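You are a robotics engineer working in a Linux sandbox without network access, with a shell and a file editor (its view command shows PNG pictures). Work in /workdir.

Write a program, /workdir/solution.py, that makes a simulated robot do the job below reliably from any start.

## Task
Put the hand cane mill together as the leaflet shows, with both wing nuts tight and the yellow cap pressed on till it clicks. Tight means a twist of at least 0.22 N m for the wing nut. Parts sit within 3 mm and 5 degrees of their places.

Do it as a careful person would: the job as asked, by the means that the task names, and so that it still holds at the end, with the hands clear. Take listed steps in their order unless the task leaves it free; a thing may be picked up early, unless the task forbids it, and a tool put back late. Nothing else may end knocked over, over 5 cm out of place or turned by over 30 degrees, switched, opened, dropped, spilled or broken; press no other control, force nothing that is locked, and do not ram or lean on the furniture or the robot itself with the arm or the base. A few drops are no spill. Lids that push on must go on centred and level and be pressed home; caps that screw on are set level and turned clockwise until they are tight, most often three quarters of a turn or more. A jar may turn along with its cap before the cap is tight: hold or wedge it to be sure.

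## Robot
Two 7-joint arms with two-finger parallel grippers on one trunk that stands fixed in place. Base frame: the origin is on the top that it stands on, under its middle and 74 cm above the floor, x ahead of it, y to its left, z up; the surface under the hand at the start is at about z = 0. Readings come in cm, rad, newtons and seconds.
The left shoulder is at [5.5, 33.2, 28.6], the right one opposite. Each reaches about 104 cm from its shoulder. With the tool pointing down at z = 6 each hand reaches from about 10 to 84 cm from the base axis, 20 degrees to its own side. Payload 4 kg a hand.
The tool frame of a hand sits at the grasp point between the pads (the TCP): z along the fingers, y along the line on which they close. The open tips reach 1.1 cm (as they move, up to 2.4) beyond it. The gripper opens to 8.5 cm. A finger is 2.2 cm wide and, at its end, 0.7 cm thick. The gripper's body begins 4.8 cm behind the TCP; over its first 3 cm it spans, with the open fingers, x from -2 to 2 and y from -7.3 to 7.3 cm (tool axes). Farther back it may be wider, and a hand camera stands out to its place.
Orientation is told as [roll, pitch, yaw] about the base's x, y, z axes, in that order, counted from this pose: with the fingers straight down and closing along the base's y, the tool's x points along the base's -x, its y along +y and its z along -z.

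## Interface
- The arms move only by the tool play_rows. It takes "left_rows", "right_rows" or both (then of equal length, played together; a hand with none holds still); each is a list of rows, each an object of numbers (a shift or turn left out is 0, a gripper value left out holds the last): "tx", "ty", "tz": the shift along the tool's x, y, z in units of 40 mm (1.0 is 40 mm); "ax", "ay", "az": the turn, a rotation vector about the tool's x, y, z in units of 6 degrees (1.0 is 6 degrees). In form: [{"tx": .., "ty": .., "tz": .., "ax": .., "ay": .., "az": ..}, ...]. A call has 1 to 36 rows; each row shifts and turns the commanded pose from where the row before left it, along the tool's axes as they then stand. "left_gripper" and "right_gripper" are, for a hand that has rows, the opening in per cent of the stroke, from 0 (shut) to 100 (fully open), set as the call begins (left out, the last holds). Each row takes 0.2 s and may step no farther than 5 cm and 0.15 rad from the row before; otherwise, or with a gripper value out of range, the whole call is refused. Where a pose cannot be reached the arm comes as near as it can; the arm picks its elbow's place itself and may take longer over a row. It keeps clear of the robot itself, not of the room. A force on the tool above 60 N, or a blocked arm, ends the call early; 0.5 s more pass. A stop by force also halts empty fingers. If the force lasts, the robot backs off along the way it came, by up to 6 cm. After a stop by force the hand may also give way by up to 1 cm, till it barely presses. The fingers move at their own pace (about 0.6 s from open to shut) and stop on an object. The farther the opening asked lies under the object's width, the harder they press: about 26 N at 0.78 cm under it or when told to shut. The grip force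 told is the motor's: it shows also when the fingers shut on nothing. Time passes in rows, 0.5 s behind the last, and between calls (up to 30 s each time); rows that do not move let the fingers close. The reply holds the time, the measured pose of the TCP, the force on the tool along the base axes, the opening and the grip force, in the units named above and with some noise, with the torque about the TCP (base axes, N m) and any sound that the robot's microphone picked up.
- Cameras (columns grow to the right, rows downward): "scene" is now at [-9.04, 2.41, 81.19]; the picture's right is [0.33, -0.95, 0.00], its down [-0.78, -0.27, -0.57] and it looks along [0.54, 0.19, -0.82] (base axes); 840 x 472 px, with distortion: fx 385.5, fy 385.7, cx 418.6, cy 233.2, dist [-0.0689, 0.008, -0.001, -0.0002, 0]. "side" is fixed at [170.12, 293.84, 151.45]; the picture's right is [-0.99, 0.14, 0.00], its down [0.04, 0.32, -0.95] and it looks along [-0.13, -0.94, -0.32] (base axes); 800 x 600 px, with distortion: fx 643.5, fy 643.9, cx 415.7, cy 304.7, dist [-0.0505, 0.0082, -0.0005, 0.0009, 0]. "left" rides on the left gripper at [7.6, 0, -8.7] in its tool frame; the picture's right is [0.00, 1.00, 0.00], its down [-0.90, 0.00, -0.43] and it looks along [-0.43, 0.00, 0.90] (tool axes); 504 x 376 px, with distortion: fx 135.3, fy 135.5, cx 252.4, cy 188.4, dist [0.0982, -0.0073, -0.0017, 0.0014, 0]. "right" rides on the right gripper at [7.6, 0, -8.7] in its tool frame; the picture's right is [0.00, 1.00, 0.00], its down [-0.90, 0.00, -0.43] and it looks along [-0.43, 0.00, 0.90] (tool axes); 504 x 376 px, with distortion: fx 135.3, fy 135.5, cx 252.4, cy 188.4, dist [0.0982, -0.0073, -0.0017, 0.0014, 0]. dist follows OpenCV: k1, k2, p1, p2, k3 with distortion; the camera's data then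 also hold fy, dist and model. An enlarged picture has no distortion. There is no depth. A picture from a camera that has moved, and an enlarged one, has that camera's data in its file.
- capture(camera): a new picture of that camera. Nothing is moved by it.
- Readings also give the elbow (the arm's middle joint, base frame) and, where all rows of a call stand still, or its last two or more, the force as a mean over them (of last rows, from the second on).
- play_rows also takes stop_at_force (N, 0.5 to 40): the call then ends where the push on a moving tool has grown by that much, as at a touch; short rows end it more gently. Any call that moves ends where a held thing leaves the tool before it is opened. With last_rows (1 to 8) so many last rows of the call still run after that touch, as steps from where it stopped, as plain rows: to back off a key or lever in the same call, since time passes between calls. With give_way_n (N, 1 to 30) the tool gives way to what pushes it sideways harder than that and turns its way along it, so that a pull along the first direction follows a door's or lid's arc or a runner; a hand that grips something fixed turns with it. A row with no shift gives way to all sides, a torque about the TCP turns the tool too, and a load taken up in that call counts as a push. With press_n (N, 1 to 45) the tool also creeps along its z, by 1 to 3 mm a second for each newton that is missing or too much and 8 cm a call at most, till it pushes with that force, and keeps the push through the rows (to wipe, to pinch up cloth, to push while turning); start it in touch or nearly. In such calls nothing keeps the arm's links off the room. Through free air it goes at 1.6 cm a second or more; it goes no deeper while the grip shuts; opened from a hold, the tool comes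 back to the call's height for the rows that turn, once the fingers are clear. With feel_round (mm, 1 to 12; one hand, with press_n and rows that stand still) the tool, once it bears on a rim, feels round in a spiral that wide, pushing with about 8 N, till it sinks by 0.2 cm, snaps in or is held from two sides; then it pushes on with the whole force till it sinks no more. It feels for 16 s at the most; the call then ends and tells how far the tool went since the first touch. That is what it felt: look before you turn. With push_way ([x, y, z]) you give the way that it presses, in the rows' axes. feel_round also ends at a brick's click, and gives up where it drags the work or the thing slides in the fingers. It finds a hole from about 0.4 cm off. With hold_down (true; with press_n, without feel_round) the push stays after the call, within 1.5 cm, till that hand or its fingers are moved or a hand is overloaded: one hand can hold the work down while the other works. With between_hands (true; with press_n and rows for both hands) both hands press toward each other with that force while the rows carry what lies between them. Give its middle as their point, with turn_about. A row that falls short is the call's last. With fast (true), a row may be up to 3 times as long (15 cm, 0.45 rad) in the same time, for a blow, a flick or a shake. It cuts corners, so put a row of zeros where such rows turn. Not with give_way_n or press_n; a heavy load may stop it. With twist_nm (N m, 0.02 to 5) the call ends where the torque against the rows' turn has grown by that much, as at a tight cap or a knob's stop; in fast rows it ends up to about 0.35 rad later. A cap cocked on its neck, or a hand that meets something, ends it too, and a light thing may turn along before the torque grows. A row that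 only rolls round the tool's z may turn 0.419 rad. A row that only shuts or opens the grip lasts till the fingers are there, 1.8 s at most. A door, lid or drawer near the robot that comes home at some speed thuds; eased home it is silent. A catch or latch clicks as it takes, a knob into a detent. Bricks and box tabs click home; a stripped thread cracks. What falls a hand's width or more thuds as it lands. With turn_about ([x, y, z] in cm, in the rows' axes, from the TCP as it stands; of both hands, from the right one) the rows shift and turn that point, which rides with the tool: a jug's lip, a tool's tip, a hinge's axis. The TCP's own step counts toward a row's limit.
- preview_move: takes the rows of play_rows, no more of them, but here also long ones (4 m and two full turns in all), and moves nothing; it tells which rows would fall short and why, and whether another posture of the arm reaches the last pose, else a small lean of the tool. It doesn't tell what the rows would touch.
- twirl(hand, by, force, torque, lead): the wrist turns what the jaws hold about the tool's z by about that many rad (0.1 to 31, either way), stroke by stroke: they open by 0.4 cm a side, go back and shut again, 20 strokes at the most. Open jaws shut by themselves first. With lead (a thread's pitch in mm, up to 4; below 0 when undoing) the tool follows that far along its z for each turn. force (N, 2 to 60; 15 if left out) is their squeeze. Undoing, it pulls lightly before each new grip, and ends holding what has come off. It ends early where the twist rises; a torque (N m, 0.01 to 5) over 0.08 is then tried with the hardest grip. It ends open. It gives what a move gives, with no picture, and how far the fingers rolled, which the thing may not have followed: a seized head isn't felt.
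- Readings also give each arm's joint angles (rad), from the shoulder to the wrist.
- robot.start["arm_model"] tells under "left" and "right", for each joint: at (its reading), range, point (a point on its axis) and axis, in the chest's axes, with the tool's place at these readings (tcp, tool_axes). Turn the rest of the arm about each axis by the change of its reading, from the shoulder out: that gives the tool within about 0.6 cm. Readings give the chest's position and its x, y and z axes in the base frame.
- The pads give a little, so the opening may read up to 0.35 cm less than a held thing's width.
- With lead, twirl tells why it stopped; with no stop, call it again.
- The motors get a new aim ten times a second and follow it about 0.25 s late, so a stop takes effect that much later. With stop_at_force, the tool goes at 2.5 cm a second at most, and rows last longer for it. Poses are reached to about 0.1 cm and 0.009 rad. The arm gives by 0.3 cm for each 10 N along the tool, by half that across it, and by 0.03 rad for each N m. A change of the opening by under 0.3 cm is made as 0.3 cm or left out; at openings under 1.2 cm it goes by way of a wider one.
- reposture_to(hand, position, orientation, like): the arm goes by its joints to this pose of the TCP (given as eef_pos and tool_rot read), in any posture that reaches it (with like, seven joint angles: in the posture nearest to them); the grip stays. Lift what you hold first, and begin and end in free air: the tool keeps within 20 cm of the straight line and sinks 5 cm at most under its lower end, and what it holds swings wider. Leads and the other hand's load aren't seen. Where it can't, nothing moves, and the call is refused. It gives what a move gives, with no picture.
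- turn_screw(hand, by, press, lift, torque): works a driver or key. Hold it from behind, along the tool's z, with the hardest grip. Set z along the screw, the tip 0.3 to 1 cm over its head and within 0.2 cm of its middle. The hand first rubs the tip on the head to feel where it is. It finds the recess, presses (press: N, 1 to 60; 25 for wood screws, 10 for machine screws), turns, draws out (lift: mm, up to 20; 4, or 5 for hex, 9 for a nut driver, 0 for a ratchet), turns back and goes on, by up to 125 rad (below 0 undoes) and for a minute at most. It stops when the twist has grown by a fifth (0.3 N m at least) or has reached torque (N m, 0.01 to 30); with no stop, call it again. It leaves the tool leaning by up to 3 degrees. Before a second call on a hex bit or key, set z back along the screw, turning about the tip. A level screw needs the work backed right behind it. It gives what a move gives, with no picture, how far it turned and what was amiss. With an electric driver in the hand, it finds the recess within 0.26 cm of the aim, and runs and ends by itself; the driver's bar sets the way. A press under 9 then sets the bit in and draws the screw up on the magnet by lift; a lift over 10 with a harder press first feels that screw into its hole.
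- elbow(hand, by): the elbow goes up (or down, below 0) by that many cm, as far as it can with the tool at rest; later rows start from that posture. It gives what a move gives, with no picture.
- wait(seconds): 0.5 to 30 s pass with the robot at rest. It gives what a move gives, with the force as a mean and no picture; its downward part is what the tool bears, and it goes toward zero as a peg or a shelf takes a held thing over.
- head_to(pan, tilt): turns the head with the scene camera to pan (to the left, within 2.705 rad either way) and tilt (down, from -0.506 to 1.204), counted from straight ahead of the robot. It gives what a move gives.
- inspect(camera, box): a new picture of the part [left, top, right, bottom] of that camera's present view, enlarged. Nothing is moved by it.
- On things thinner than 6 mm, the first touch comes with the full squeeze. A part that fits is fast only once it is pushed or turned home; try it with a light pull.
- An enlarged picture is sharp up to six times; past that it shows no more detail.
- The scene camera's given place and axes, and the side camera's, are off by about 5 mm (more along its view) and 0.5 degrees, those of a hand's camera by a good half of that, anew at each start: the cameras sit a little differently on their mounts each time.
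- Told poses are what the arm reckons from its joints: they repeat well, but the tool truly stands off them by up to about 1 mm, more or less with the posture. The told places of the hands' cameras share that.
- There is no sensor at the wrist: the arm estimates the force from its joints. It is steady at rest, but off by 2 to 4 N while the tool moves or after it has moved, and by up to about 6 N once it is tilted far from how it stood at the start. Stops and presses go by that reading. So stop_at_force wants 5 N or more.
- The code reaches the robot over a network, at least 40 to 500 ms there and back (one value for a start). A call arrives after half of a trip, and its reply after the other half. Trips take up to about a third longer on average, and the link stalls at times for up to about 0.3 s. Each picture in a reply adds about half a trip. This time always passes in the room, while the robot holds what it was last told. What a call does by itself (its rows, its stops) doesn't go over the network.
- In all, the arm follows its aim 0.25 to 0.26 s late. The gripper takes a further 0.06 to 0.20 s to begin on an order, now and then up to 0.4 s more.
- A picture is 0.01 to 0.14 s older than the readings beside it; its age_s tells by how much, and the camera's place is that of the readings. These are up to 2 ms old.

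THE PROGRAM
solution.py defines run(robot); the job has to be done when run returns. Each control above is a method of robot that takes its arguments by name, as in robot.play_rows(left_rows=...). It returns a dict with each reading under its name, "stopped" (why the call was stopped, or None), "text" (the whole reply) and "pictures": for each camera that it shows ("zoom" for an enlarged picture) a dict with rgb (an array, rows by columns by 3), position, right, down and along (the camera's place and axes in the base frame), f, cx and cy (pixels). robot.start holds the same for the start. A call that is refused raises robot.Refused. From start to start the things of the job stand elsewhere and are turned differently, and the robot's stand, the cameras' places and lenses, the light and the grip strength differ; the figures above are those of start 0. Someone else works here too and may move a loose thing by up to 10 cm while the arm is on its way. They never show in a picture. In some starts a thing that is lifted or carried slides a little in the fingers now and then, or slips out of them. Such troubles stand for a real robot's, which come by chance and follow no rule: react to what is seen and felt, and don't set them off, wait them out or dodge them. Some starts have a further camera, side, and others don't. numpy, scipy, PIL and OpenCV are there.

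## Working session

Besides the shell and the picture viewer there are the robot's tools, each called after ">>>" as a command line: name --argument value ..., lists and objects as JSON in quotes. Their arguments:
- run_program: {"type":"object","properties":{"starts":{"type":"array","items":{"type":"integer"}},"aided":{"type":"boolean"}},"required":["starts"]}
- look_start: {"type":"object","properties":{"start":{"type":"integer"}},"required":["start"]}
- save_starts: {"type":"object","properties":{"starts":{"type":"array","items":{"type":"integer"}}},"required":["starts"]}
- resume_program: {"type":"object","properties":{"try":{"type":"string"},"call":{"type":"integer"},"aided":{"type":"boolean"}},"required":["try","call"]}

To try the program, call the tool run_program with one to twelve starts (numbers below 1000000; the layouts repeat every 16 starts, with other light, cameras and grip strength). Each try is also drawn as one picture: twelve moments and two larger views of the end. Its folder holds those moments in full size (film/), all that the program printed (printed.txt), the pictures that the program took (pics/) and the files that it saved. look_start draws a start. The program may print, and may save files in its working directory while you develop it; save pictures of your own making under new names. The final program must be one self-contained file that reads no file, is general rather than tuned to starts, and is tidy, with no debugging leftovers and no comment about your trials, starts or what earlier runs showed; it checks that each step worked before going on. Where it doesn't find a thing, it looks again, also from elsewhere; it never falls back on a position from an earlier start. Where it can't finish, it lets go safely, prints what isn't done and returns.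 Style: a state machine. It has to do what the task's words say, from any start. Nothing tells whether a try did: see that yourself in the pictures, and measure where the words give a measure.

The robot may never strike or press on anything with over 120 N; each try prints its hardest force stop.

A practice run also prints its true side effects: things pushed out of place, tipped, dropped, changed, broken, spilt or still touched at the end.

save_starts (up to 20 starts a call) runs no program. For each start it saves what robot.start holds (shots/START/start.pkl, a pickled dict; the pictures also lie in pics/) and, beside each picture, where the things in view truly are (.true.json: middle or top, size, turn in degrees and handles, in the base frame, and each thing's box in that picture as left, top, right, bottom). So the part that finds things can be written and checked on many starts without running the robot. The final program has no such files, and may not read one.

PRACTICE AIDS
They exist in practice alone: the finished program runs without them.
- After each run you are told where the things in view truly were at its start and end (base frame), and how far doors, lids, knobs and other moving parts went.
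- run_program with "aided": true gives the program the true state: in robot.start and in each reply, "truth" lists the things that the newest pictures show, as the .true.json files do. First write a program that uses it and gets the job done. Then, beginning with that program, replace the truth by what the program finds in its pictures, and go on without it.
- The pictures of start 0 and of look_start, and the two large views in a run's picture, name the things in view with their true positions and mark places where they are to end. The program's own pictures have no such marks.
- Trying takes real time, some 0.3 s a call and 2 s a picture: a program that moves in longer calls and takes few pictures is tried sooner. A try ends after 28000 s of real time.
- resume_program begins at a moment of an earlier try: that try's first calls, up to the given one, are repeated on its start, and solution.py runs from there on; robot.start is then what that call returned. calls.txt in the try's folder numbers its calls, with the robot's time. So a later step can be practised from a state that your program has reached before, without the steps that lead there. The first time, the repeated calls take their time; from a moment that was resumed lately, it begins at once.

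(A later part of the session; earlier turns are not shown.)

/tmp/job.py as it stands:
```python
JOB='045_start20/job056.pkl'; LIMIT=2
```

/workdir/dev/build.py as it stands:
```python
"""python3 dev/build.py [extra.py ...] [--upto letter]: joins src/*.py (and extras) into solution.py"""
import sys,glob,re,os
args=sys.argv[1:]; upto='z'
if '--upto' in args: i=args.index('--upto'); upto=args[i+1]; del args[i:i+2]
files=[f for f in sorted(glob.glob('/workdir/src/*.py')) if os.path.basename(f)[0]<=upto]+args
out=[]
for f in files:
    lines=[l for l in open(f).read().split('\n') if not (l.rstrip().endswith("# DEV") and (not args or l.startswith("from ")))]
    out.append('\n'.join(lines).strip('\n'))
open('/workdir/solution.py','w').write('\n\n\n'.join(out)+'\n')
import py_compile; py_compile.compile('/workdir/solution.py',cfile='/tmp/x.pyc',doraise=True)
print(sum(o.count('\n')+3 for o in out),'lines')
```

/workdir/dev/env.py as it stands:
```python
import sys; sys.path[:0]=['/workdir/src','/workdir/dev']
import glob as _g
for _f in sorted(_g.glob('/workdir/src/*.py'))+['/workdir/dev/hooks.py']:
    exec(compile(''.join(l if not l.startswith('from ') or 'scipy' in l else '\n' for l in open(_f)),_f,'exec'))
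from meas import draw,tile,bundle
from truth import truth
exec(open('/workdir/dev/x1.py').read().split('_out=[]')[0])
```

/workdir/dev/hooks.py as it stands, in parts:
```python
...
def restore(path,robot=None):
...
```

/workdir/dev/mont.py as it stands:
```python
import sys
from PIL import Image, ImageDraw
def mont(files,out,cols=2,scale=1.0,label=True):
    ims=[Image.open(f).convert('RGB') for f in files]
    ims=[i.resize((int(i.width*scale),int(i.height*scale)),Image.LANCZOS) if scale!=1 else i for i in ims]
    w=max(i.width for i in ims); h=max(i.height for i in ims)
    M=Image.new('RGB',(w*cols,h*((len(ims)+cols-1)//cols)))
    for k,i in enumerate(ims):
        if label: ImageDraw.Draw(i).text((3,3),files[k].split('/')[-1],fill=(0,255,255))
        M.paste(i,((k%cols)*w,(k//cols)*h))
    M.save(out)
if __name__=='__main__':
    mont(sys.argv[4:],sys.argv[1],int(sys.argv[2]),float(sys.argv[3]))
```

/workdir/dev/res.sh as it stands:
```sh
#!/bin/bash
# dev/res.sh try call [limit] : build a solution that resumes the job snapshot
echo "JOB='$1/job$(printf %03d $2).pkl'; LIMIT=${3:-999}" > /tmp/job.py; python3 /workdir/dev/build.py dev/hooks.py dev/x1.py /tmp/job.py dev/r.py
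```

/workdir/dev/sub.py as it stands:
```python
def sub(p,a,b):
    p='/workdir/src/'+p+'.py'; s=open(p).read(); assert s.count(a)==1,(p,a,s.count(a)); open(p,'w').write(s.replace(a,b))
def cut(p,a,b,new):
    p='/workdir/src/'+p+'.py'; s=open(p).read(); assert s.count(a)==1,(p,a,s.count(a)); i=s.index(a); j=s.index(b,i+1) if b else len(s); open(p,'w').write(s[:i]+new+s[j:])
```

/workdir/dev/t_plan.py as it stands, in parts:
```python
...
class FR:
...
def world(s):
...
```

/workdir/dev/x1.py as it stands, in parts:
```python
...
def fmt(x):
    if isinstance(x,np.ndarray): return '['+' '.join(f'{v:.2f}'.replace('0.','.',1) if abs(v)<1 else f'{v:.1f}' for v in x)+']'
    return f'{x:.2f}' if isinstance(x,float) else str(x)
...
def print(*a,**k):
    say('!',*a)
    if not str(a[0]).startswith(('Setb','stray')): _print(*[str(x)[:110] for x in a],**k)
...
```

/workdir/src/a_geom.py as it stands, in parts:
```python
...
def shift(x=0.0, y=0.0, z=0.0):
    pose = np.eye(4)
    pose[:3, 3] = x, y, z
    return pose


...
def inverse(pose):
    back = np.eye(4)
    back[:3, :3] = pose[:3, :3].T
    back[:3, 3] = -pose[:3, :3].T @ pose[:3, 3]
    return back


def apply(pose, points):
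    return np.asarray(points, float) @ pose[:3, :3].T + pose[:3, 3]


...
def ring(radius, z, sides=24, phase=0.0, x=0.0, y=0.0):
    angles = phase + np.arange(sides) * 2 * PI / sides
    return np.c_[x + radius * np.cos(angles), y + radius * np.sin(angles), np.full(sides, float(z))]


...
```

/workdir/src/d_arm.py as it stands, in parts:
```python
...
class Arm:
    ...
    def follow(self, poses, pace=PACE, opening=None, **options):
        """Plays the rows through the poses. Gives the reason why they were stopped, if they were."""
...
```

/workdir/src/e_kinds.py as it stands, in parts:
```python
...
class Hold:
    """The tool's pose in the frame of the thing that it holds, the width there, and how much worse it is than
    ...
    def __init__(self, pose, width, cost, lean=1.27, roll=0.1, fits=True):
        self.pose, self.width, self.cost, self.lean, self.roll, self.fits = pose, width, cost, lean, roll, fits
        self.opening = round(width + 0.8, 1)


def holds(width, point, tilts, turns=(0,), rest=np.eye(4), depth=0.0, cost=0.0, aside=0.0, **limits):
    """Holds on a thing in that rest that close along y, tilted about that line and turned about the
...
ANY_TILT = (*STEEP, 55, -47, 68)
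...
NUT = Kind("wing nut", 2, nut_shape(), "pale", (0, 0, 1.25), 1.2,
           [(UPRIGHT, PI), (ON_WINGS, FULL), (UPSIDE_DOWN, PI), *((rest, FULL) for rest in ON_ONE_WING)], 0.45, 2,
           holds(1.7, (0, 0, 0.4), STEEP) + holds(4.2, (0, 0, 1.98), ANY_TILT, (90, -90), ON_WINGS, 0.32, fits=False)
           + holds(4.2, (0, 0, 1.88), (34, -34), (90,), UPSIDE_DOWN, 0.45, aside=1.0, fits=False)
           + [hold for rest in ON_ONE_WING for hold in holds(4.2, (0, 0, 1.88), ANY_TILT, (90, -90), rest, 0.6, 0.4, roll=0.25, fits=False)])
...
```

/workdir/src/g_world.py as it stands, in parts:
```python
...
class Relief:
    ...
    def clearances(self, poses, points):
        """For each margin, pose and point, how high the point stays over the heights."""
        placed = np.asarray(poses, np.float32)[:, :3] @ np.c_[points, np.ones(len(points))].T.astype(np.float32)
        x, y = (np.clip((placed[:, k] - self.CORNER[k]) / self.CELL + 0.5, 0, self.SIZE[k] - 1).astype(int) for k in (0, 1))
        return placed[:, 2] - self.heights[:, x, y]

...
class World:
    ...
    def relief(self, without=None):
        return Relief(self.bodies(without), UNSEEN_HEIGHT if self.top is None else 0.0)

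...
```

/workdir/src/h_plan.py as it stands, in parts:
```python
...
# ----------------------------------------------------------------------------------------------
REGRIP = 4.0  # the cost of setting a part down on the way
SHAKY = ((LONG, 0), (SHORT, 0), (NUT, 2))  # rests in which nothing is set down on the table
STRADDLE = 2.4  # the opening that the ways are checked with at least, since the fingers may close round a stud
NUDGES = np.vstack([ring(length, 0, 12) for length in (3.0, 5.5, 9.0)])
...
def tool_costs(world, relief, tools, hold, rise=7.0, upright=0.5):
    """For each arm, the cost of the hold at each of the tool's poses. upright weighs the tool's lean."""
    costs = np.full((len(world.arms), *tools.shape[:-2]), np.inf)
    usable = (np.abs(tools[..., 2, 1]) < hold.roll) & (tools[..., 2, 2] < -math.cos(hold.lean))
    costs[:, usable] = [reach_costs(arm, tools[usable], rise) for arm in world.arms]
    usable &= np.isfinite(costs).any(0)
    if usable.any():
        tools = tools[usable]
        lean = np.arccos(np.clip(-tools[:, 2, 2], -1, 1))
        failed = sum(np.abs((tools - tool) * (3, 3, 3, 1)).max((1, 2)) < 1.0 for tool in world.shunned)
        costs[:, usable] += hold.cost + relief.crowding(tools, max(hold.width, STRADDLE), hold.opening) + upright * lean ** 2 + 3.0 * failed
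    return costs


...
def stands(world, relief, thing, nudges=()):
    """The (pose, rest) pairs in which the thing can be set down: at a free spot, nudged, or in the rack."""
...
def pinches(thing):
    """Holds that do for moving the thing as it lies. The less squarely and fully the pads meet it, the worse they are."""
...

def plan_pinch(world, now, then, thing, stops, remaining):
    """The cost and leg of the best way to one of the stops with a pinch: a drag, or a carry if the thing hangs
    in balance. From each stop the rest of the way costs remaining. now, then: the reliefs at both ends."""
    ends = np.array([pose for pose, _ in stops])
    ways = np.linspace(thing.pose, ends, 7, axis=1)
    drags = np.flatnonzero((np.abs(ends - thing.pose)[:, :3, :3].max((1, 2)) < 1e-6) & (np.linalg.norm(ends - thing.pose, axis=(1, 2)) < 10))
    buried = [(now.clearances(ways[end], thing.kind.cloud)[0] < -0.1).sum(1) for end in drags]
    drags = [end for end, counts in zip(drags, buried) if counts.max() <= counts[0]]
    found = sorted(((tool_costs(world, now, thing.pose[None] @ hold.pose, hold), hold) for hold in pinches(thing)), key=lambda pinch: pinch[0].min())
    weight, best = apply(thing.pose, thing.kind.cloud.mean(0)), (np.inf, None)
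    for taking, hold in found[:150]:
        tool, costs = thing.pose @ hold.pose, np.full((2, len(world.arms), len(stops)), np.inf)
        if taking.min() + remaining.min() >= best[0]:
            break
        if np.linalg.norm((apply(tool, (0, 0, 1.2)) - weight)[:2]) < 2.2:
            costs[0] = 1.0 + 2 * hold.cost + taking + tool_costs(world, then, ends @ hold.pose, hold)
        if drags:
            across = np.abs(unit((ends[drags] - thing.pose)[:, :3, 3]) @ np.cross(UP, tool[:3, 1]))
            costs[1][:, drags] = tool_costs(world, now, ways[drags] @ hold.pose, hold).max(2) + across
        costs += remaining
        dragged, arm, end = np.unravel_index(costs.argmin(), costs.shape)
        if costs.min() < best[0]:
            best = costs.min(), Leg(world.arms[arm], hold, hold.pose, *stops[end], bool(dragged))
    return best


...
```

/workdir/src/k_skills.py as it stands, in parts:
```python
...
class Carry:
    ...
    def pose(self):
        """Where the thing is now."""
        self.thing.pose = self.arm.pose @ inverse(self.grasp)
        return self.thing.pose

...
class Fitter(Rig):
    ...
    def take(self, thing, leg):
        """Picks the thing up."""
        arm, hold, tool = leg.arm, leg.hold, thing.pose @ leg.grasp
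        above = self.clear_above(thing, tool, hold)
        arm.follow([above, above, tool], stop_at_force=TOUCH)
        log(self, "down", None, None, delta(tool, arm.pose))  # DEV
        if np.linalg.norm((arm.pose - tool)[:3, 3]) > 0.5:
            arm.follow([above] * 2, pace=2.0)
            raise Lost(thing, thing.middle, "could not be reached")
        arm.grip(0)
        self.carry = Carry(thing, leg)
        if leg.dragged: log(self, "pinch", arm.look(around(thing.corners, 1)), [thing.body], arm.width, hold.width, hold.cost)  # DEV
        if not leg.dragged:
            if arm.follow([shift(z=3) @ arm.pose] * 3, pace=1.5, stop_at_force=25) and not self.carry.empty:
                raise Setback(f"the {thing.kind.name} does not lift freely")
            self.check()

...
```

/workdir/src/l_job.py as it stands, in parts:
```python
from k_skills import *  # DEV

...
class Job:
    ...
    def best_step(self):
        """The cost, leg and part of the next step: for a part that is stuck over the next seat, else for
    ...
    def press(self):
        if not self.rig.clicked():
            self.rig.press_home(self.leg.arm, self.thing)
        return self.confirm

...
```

View /tmp/m.jpg

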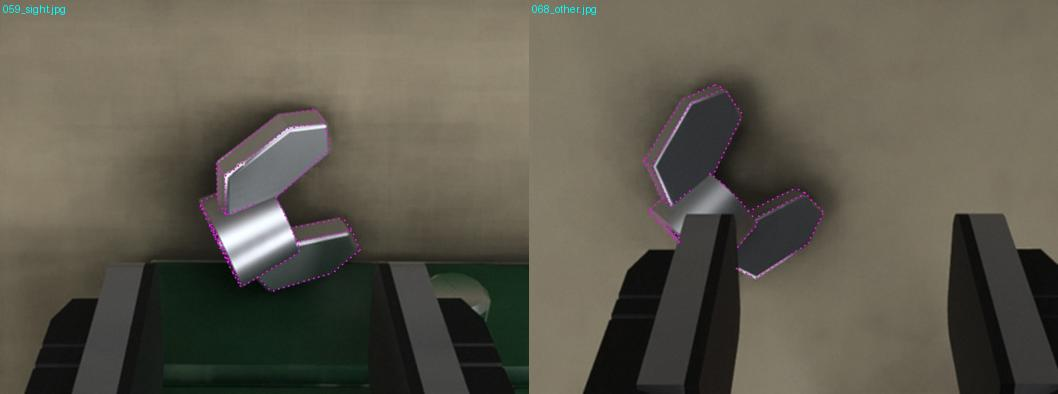

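```bash
cd /workdir; cat > /tmp/e.py <<'E'
exec(open('/workdir/dev/sub.py').read())
sub('h_plan','max(hold.width, STRADDLE)','max(hold.width, STRADDLE * hold.fits)')
sub('h_plan','''def plan_pinch(''','''def rakes(thing):
    """Holds with shut fingers that only bear on the thing's top, to drag it where no finger fits beside it."""
    cloud = apply(thing.pose, thing.kind.fine_cloud)
    top = cloud[cloud[:, 2] > cloud[:, 2].max() - 0.15].mean(0)
    return [Hold(inverse(thing.pose) @ hold.pose, 0.0, RAKING, fits=False) for hold in holds(0.0, top, ANY_TILT[:6], range(0, 360, 30))]


def plan_pinch(''')
sub('h_plan','''REGRIP = 4.0  # the cost of setting a part down on the way
''','''REGRIP, RAKING = 4.0, 6.0  # the cost of setting a part down on the way, and of dragging it by its top
''')
sub('h_plan','''    found = sorted(((tool_costs(world, now, thing.pose[None] @ hold.pose, hold), hold) for hold in pinches(thing)), key=lambda pinch: pinch[0].min())
''','''    found = [(tool_costs(world, now, thing.pose[None] @ hold.pose, hold), hold) for hold in pinches(thing) + rakes(thing)]
    found.sort(key=lambda pinch: pinch[0].min())
''')
sub('h_plan','''        if np.linalg.norm((apply(tool, (0, 0, 1.2)) - weight)[:2]) < 2.2:''','''        if hold.width and np.linalg.norm((apply(tool, (0, 0, 1.2)) - weight)[:2]) < 2.2:''')
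sub('k_skills','''        if leg.dragged:
            leg.arm.follow([shift(*(leg.end - thing.pose)[:2, 3], 0.1) @ leg.arm.pose] * 2, pace=0.5, stop_at_force=15)
''','''        if leg.dragged and leg.hold.width:
            leg.arm.follow([shift(*(leg.end - thing.pose)[:2, 3], 0.1) @ leg.arm.pose] * 2, pace=0.5, stop_at_force=15)
        elif leg.dragged:
            leg.arm.press([leg.arm.pose] * 5 + [shift(*(leg.end - thing.pose)[:2, 3]) @ leg.arm.pose], pace=0.4, press_n=6)
''')
E
python3 /tmp/e.py; cat > /tmp/t.py <<'E'
exec(open('/workdir/dev/t_plan.py').read().split("if __name__")[0])
import time
for f,L in (('045_start20/job408.pkl',4),('045_start20/job056.pkl',4)):
    job=restore('/workdir/runs/'+f,FR(L)); t=time.time()
    c,leg,th=job.best_step()
    print(c,th.kind.name,th.middle,th.rest,leg and (leg.arm.side,leg.hold.width,leg.hold.cost,leg.dragged,leg.rest,(leg.end-th.pose)[:3,3],round(math.degrees(math.acos(min(1, -(th.pose @ leg.grasp)[2, 2]))))),time.time()-t)
    print(apply(inverse(job.world.base.pose),th.middle))
E
python3 /tmp/t.py; cat dev/t_drop.py; tail -3 /workdir/log.txt 2>/dev/null
```

```text
inf wing nut [48.547 36.79   1.25 ] 2 ('left', 1.7, 0.0, False, None, array([-8.626,  0.737, 13.1  ]), 180) 4.919097661972046
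[11.739 -8.624  1.25 ]
19.86225962632986 wing nut [49.422 37.153  0.733] 1 ('left', 2.4, np.float64(1.5545312370130537), False, 4, array([ 1.888, 16.583, -0.311]), 20) 4.427586793899536
[12.099 -9.501  0.733]
exec(open('/workdir/dev/t_plan.py').read().split("if __name__")[0])
import collections
rng=np.random.default_rng(int(sys.argv[1])); N=int(sys.argv[2]); res=collections.defaultdict(list)
for kind in [k for k in PARTS if len(sys.argv)<4 or k.name[:4] in sys.argv[3:]]:
  for rest in range(len(kind.rests)):
    for n in range(N):
        s=int(rng.integers(16)); W=world(s)
        idx=rng.choice([i for i,x in enumerate(SEATS) if x.kind is kind])
        for seat in SEATS[:idx]:
            th=[t for t in W.loose if t.kind is seat.kind][0]; W.loose.remove(th); th.pose=seat.poses(W)[0]; th.rest=0; W.seated[seat]=th
        th=[t for t in W.loose if t.kind is kind][0]; R=W.relief(th); p0=th.middle; p1=W.base.middle
        while True:
            p=p0+(p1-p0)*rng.random()+rng.normal(0,5,3)
            pose=shift(*p[:2])@turn(z=rng.uniform(0,FULL))@kind.rests[rest][0]
            if R.gaps([pose],kind.cloud)[0,0]>-0.05 and W.on_top(apply(pose,kind.corners)[::7]): break
        th.pose,th.rest=pose,rest; out=''
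        for k in range(7):
            cost,leg=plan(W,th,SEATS[idx])
            if not np.isfinite(cost): out+=f'FAIL(L{s} s{idx} {fmt(apply(inverse(W.base.pose),th.middle)[:2])})'; break
            if leg.rest is None: break
            out+='D' if leg.dragged else ('' if leg.hold in kind.holds else 'p')+str(leg.rest); th.pose,th.rest=leg.end,leg.rest
        else: out+='LOOP'
        res[kind.name[:5],rest].append(out or '-')
    print(kind.name[:5],rest,' '.join(res[kind.name[:5],rest]),flush=True)
```

```bash
cd /workdir; grep -n "def base_shape" -A16 src/c_shapes.py; cat > /tmp/t.py <<'E'
exec(open('/workdir/dev/t_plan.py').read().split("if __name__")[0])
job=restore('/workdir/runs/045_start20/job408.pkl',FR(4)); W=job.world
th=[t for t in W.loose if t.kind is NUT][0]; now=W.relief(th)
print(fmt(apply(inverse(W.base.pose),th.corners)[:,:2].min(0)),fmt(apply(inverse(W.base.pose),th.corners)[:,:2].max(0)))
for h in rakes(th):
    t=th.pose@h.pose; c=tool_costs(W,now,t[None],h)[:,0]
    if np.isfinite(c).any(): print(round(math.degrees(math.acos(-t[2,2]))),c,end=' ')
st=stands(W,now,th,NUDGES); print(len(st),[fmt(apply(inverse(W.base.pose),apply(p,NUT.middle))[:2]) for p,r in st if r==2])
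ends=np.array([p for p,r in st if r==2]); ways=np.linspace(th.pose,ends,7,axis=1)
for w in ways: print((now.clearances(w, NUT.cloud)[0] < -0.1).sum(1),end='')
E
python3 /tmp/t.py
```

```text
24:def base_shape():
25-    """x runs along the rollers toward the spout's end, y away from the guide's pocket."""
26-    shape = Shape().box((-14.9, 14.9), (-7.06, 5.36), (0, 3.7), False).box((-8.5, 8.5), (-2.2, 2.2), (0, BOSS_TOP), False)
27-    shape.box((-5.73, 0.23), (-6.08, -2.92), (0, BOSS_TOP), False)
28-    shape.box((-17.8, 17.8), (-2.2, 0.5), (0, 1.2), False).box((9.2, 10.8), (-9.3, -7), (0, 2.6), False)  # lugs and spout
29-    shape.outline(rectangle(8.5, 2.2, BOSS_TOP), UP).outline(rectangle(14.9, 6.21, 3.8, (0, -0.85)), UP)
30-    shape.outline(rectangle(2.55, 1.15, BOSS_TOP, POCKET), UP).outline(rectangle(2.975, 1.575, BOSS_TOP, POCKET), UP)
31-    for x in (-PITCH, 0, PITCH):
32-        shape.outline(ring(1.03, BOSS_TOP, x=x), UP)
33-    for x in (-POST, POST):
34-        shape.lathe([(0.9, 4.0), (0.9, POST_TOP)], x=x)
35-        shape.lathe([(0.4, POST_TOP + 0.02), (0.4, STUD_TOP - 0.1), (0.3, STUD_TOP)], x=x)
36-    return shape
37-
38-
39-def bush_shape():
40-    shape = Shape().lathe([(0.9, 0), (1.0, 0.1), (1.0, NECK - 0.01)]).lathe([(1.6, NECK), (1.6, 2.4), (1.5, 2.5)])
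[9.7 -9.5] [13.8 -7.7]
548 ['[11.7 -11.6]', '[13.2 -11.2]', '[14.3 -10.1]', '[11.7 -14.1]', '[14.5 -13.4]', '[16.5 -11.4]', '[17.2 -8.6]', '[7.0 -11.4]', '[9.0 -13.4]', '[11.7 -17.6]', '[16.2 -16.4]', '[19.5 -13.1]', '[20.7 -8.6]', '[19.5 -4.1]', '[3.9 -13.1]', '[7.2 -16.4]']
[6 5 4 0 0 0 0][6 3 3 2 0 0 0][6 3 2 1 0 0 0][6 4 0 0 0 0 0][6 3 0 0 0 0 0][6 2 0 0 0 0 0][6 2 0 0 0 0 0][6 8 5 2 0 0 0][6 6 2 0 0 0 0][6 0 0 0 0 0 0][6 2 0 0 0 0 0][6 1 0 0 0 0 0][6 1 0 0 0 0 0][ 6  7 15 11  2  0  0][6 7 1 0 0 0 0][6 4 0 0 0 0 0]
```

```bash
cd /workdir; cat > /tmp/e.py <<'E'
exec(open('/workdir/dev/sub.py').read())
sub('h_plan','''    return [Hold(inverse(thing.pose) @ hold.pose, 0.0, RAKING, fits=False) for hold in holds(0.0, top, ANY_TILT[:6], range(0, 360, 30))]
''','''    return [Hold(inverse(thing.pose) @ hold.pose, 0.0, RAKING + 2 * np.linalg.norm(aside), fits=False)
            for aside in (np.zeros(3), *ring(0.7, 0, 6)) for hold in holds(0.0, top + aside, (0, 40, -40), range(0, 360, 30))]
''')
sub('e_kinds','self.opening = round(width + 0.8, 1)','self.opening = round(width + 0.8, 1) if width else 0.0')
E
python3 /tmp/e.py;cat > /tmp/t.py <<'E'
exec(open('/workdir/dev/t_plan.py').read().split("if __name__")[0])
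import time
for f,L in (('045_start20/job408.pkl',4),('045_start20/job056.pkl',4)):
    job=restore('/workdir/runs/'+f,FR(L)); t=time.time()
    c,leg,th=job.best_step()
    print(c,th.kind.name,th.middle,th.rest,leg and (leg.arm.side,leg.hold.width,leg.hold.cost,leg.dragged,leg.rest,(leg.end-th.pose)[:3,3],round(math.degrees(math.acos(min(1, -(th.pose @ leg.grasp)[2, 2]))))),time.time()-t)
E
python3 /tmp/t.py; dev/res.sh 045_start20 408 4
```

```text
24.67754204124993 wing nut [48.547 36.79   1.25 ] 2 ('left', 0.0, np.float64(7.4), True, 2, array([2.75 , 4.763, 0.   ]), 40) 3.5375874042510986
19.86225962632986 wing nut [49.422 37.153  0.733] 1 ('left', 2.4, np.float64(1.5545312370130537), False, 4, array([ 1.888, 16.583, -0.311]), 20) 4.800739049911499
2175 lines
```

>>> resume_program --try "045_start20" --call 408

```text
start 20: the program ran to its end; ended at 1063 s after 34 calls; force stops 0; side effects: trapiche roller3 on the floor; picture: runs/048_start20/film.png
truly, at the start (base frame, cm): flanged bush middle [60.8, -3.6, 1.3], turned 84.0 degrees; flanged bush middle [31.2, 11.9, 1.3], turned 48.0 degrees; flanged bush middle [46.4, -20.6, 1.3], turned 160.0 degrees; flanged bush middle [47.3, -7.0, 1.3], turned -171.0 degrees; flanged bush middle [53.6, -4.0, 1.3], turned -99.0 degrees; flanged bush middle [58.6, -11.1, 1.3], turned -158.0 degrees; short-shaft roller middle [37.4, -23.2, 2.6], turned 72.0 degrees; gear middle [24.9, 39.1, 1.2], turned -91.0 degrees; long-shaft roller middle [38.2, 7.3, 9.4], turned 168.0 degrees; gear middle [42.3, 67.4, 1.2], turned 88.0 degrees; short-shaft roller middle [53.8, 4.6, 7.7], turned -151.0 degrees; gear middle [29.4, 53.5, 1.2], turned 156.0 degrees; bearing plate middle [57.7, 30.3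, 0.7], turned 88.0 degrees; crank middle [26.4, 69.6, 3.9], turned 53.0 degrees; cane guide middle [51.1, 64.9, 4.5], turned 104.0 degrees; wing nut middle [41.0, 56.0, 0.7], turned -173.0 degrees
truly, at the end (base frame, cm): flanged bush middle [40.0, 25.1, 4.6], turned 114.0 degrees; flanged bush middle [31.2, 11.9, 1.3], turned 48.0 degrees; flanged bush middle [46.4, -20.6, 1.3], turned 160.0 degrees; flanged bush middle [39.9, 30.4, 4.6], turned -112.0 degrees; flanged bush middle [53.6, -4.0, 1.3], turned -99.0 degrees; flanged bush middle [39.9, 19.5, 4.6], turned 67.0 degrees; short-shaft roller middle [37.4, -23.3, 2.6], turned 72.0 degrees; gear middle [24.9, 39.1, 1.2], turned -91.0 degrees; long-shaft roller middle [45.4, 37.9, 5.6], turned 123.0 degrees; gear middle [42.3, 67.4, 1.2], turned 88.0 degrees; short-shaft roller middle [80.9, 25.2, -71.4], turned 61.0 degrees; gear middle [29.4, 53.5, 1.2], turned 156.0 degrees; bearing plate middle [57.7, 32.9, 0.7], turned 86.0 degrees; crank middle [26.4, 69.6, 3.9], turned 53.0 degrees; cane guide middle [43.8, 22.9, 6.3], turned -90.0 degrees; wing nut middle [41.0, 56.0, 0.7], turned -173.0 degrees
CRASH StopIteration('limit')
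```

```bash
cd /workdir; dev/res.sh 045_start20 56 3; echo "RAKING=-4.0" >> solution.py; cat > /tmp/t.py <<'E'
exec(open('/workdir/dev/t_plan.py').read().split("if __name__")[0])
import time
for RAKING in (-4,2,4):
    job=restore('/workdir/runs/045_start20/job056.pkl',FR(4)); t=time.time()
    c,leg,th=job.best_step()
    print(c,th.kind.name,th.middle,th.rest,leg and (leg.arm.side,leg.hold.width,leg.hold.cost,leg.dragged,leg.rest,(leg.end-th.pose)[:3,3],round(math.degrees(math.acos(min(1, -(th.pose @ leg.grasp)[2, 2]))))),time.time()-t)
E
python3 /tmp/t.py
```

```text
2175 lines
14.939627385048764 wing nut [49.422 37.153  0.733] 1 ('left', 0.0, np.float64(-4.0), True, 1, array([0., 9., 0.]), 0) 5.661090850830078
19.86225962632986 wing nut [49.422 37.153  0.733] 1 ('left', 2.4, np.float64(1.5545312370130537), False, 4, array([ 1.888, 16.583, -0.311]), 20) 3.553593635559082
19.86225962632986 wing nut [49.422 37.153  0.733] 1 ('left', 2.4, np.float64(1.5545312370130537), False, 4, array([ 1.888, 16.583, -0.311]), 20) 3.544015407562256
```

>>> resume_program --try "045_start20" --call 56

```text
start 20: the program ran to its end; ended at 259 s after 50 calls; force stops 0; side effects: none; picture: runs/049_start20/film.png
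truly, at the start (base frame, cm): flanged bush middle [60.8, -3.6, 1.3], turned 84.0 degrees; flanged bush middle [31.2, 11.9, 1.3], turned 48.0 degrees; flanged bush middle [46.4, -20.6, 1.3], turned 160.0 degrees; flanged bush middle [47.3, -7.0, 1.3], turned -171.0 degrees; flanged bush middle [53.6, -4.0, 1.3], turned -99.0 degrees; flanged bush middle [58.6, -11.1, 1.3], turned -158.0 degrees; short-shaft roller middle [37.4, -23.2, 2.6], turned 72.0 degrees; gear middle [24.9, 39.1, 1.2], turned -91.0 degrees; long-shaft roller middle [38.2, 7.3, 9.4], turned 168.0 degrees; gear middle [42.3, 67.4, 1.2], turned 88.0 degrees; short-shaft roller middle [53.8, 4.6, 7.7], turned -151.0 degrees; gear middle [29.4, 53.5, 1.2], turned 156.0 degrees; bearing plate middle [57.7, 30.3, 0.7], turned 88.0 degrees; crank middle [26.4, 69.6, 3.9], turned 53.0 degrees; cane guide middle [51.1, 64.9, 4.5], turned 104.0 degrees; wing nut middle [41.0, 56.0, 0.7], turned -173.0 degrees
truly, at the end (base frame, cm): flanged bush middle [40.0, 25.1, 4.6], turned 114.0 degrees; flanged bush middle [31.2, 11.9, 1.3], turned 48.0 degrees; flanged bush middle [46.4, -20.6, 1.3], turned 160.0 degrees; flanged bush middle [47.3, -7.0, 1.3], turned -171.0 degrees; flanged bush middle [53.6, -4.0, 1.3], turned -99.0 degrees; flanged bush middle [40.1, 19.6, 4.6], turned 67.0 degrees; short-shaft roller middle [37.4, -23.2, 2.6], turned 72.0 degrees; gear middle [24.9, 39.1, 1.2], turned -91.0 degrees; long-shaft roller middle [38.2, 7.3, 9.4], turned 168.0 degrees; gear middle [42.3, 67.4, 1.2], turned 88.0 degrees; short-shaft roller middle [53.8, 4.6, 7.7], turned -151.0 degrees; gear middle [29.4, 53.5, 1.2], turned 156.0 degrees; bearing plate middle [57.7, 30.3, 0.7], turned 88.0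 degrees; crank middle [26.4, 69.6, 3.9], turned 53.0 degrees; cane guide middle [51.1, 64.9, 4.5], turned 104.0 degrees; wing nut middle [41.0, 56.0, 0.7], turned -173.0 degrees
CRASH StopIteration('limit')
```

```bash
cd /workdir; cut -c1-160 runs/049_start20/log.txt | head -16; ls runs/049_start20/*.jpg | head -6
```

```text
56 CHOOSE 0 bush 14.94 ('wing nut', '[49.4 37.2 .73]', 'left', True, 0, 1, 1) 132.50
59 sight 0.80 [.06 -.07 .00 .00 .00 -2.0]
60 down [-.01 .07 .03 .51 .69 .41]
62 pinch 0.00 0.00 -4.00
66 sight 0.04 [-.11 -.33 -.00 -.00 .00 11.5]
66 other 0.58 None [-1.8 .97 .53 -25.7 43.3 12.2]
! Setback: the wing nut is not where it was
72 seek 0.00 [49.5 46.0 .00] []
72 CHOOSE 0 bush 0.00 ('bush', '[60.7 -3.6 1.5]', 'right', False, 0, 0, None) 166.30
77 sight 0.88 [.07 -.05 .00 .00 .00 .00]
78 down [.04 .09 -.07 .20 -.00 -.58]
81 check 0.86 [.01 -.04 -.07 .02 -.10 .14] 3.16 -1.80
84 check 0.92 [.02 -.00 -.03 .01 -.08 -.11] 3.16 -0.20
84 aim 0.95 [.05 -.03 .02 -.00 .00 -.07]
85 line 1 [-.04 -.03 -.02 -.18 -.13 .20]
86 lower False 0.08
runs/049_start20/059_sight.jpg
runs/049_start20/062_pinch.jpg
runs/049_start20/066_other.jpg
runs/049_start20/066_sight.jpg
runs/049_start20/077_sight.jpg
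runs/049_start20/081_check.jpg
```

```bash
cd /workdir; python3 dev/mont.py /tmp/m.jpg 2 0.6 runs/049_start20/062_pinch.jpg runs/049_start20/066_other.jpg; cat > /tmp/t.py <<'E'
exec(open('/workdir/dev/t_plan.py').read().split("if __name__")[0])
job=restore('/workdir/runs/049_start20/job072.pkl',FR(4))
print([(fmt(t.middle),t.rest) for t in job.world.loose if t.kind is NUT])
E
python3 /tmp/t.py
```

```text
[('[40.9 56.0 .73]', 1), ('[49.3 38.8 1.2]', 0)]
```

View /tmp/m.jpg

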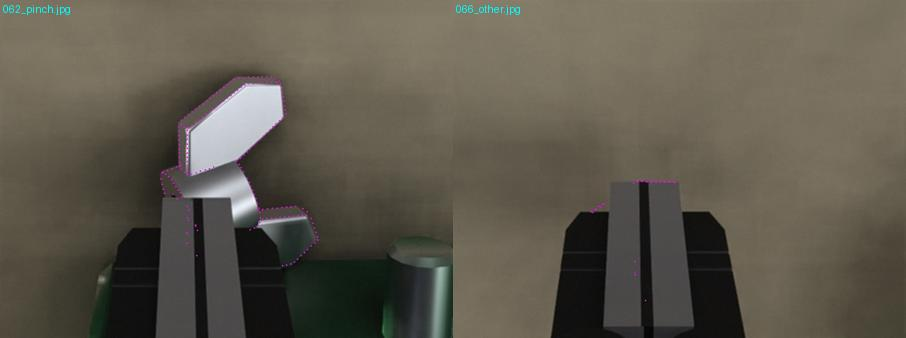

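```bash
cd /workdir; python3 dev/t_plan.py 0 4 9 2>&1 | tail -4 | cut -c1-200; python3 dev/build.py dev/hooks.py dev/x1.py; df -h /workdir | tail -1; du -sh runs
```

```text
0 4s *plat l8.4D(20>20r0); *wing l15.4(40>19r3); shor l6.7(25>65r0); plat l3.2(20>20); wing l6.7(40>55r0); wing l12.2(0>0r1); wing l8.2(47>66r0); gear l2.8(40>40); cap r4.7(20>20r0)
4 2s *wing l19.9(20>13r4); shor l10.6(0>0r1); shor r5.6(45>45r0); plat l2.9(20>20); wing l6.8(40>55r0); wing l8.5(47>66r0)
9 2s shor r6.4(25>65r0); plat l4.2(20>20); wing l12.5(20>20r1); wing r8.2(47>66r0); wing l12.6(20>20r1); wing r8.2(47>66r0); cran l2.7(20>20)
2162 lines
/dev/vda        252G  7.1G   75G   9% /
5.6G	runs
```

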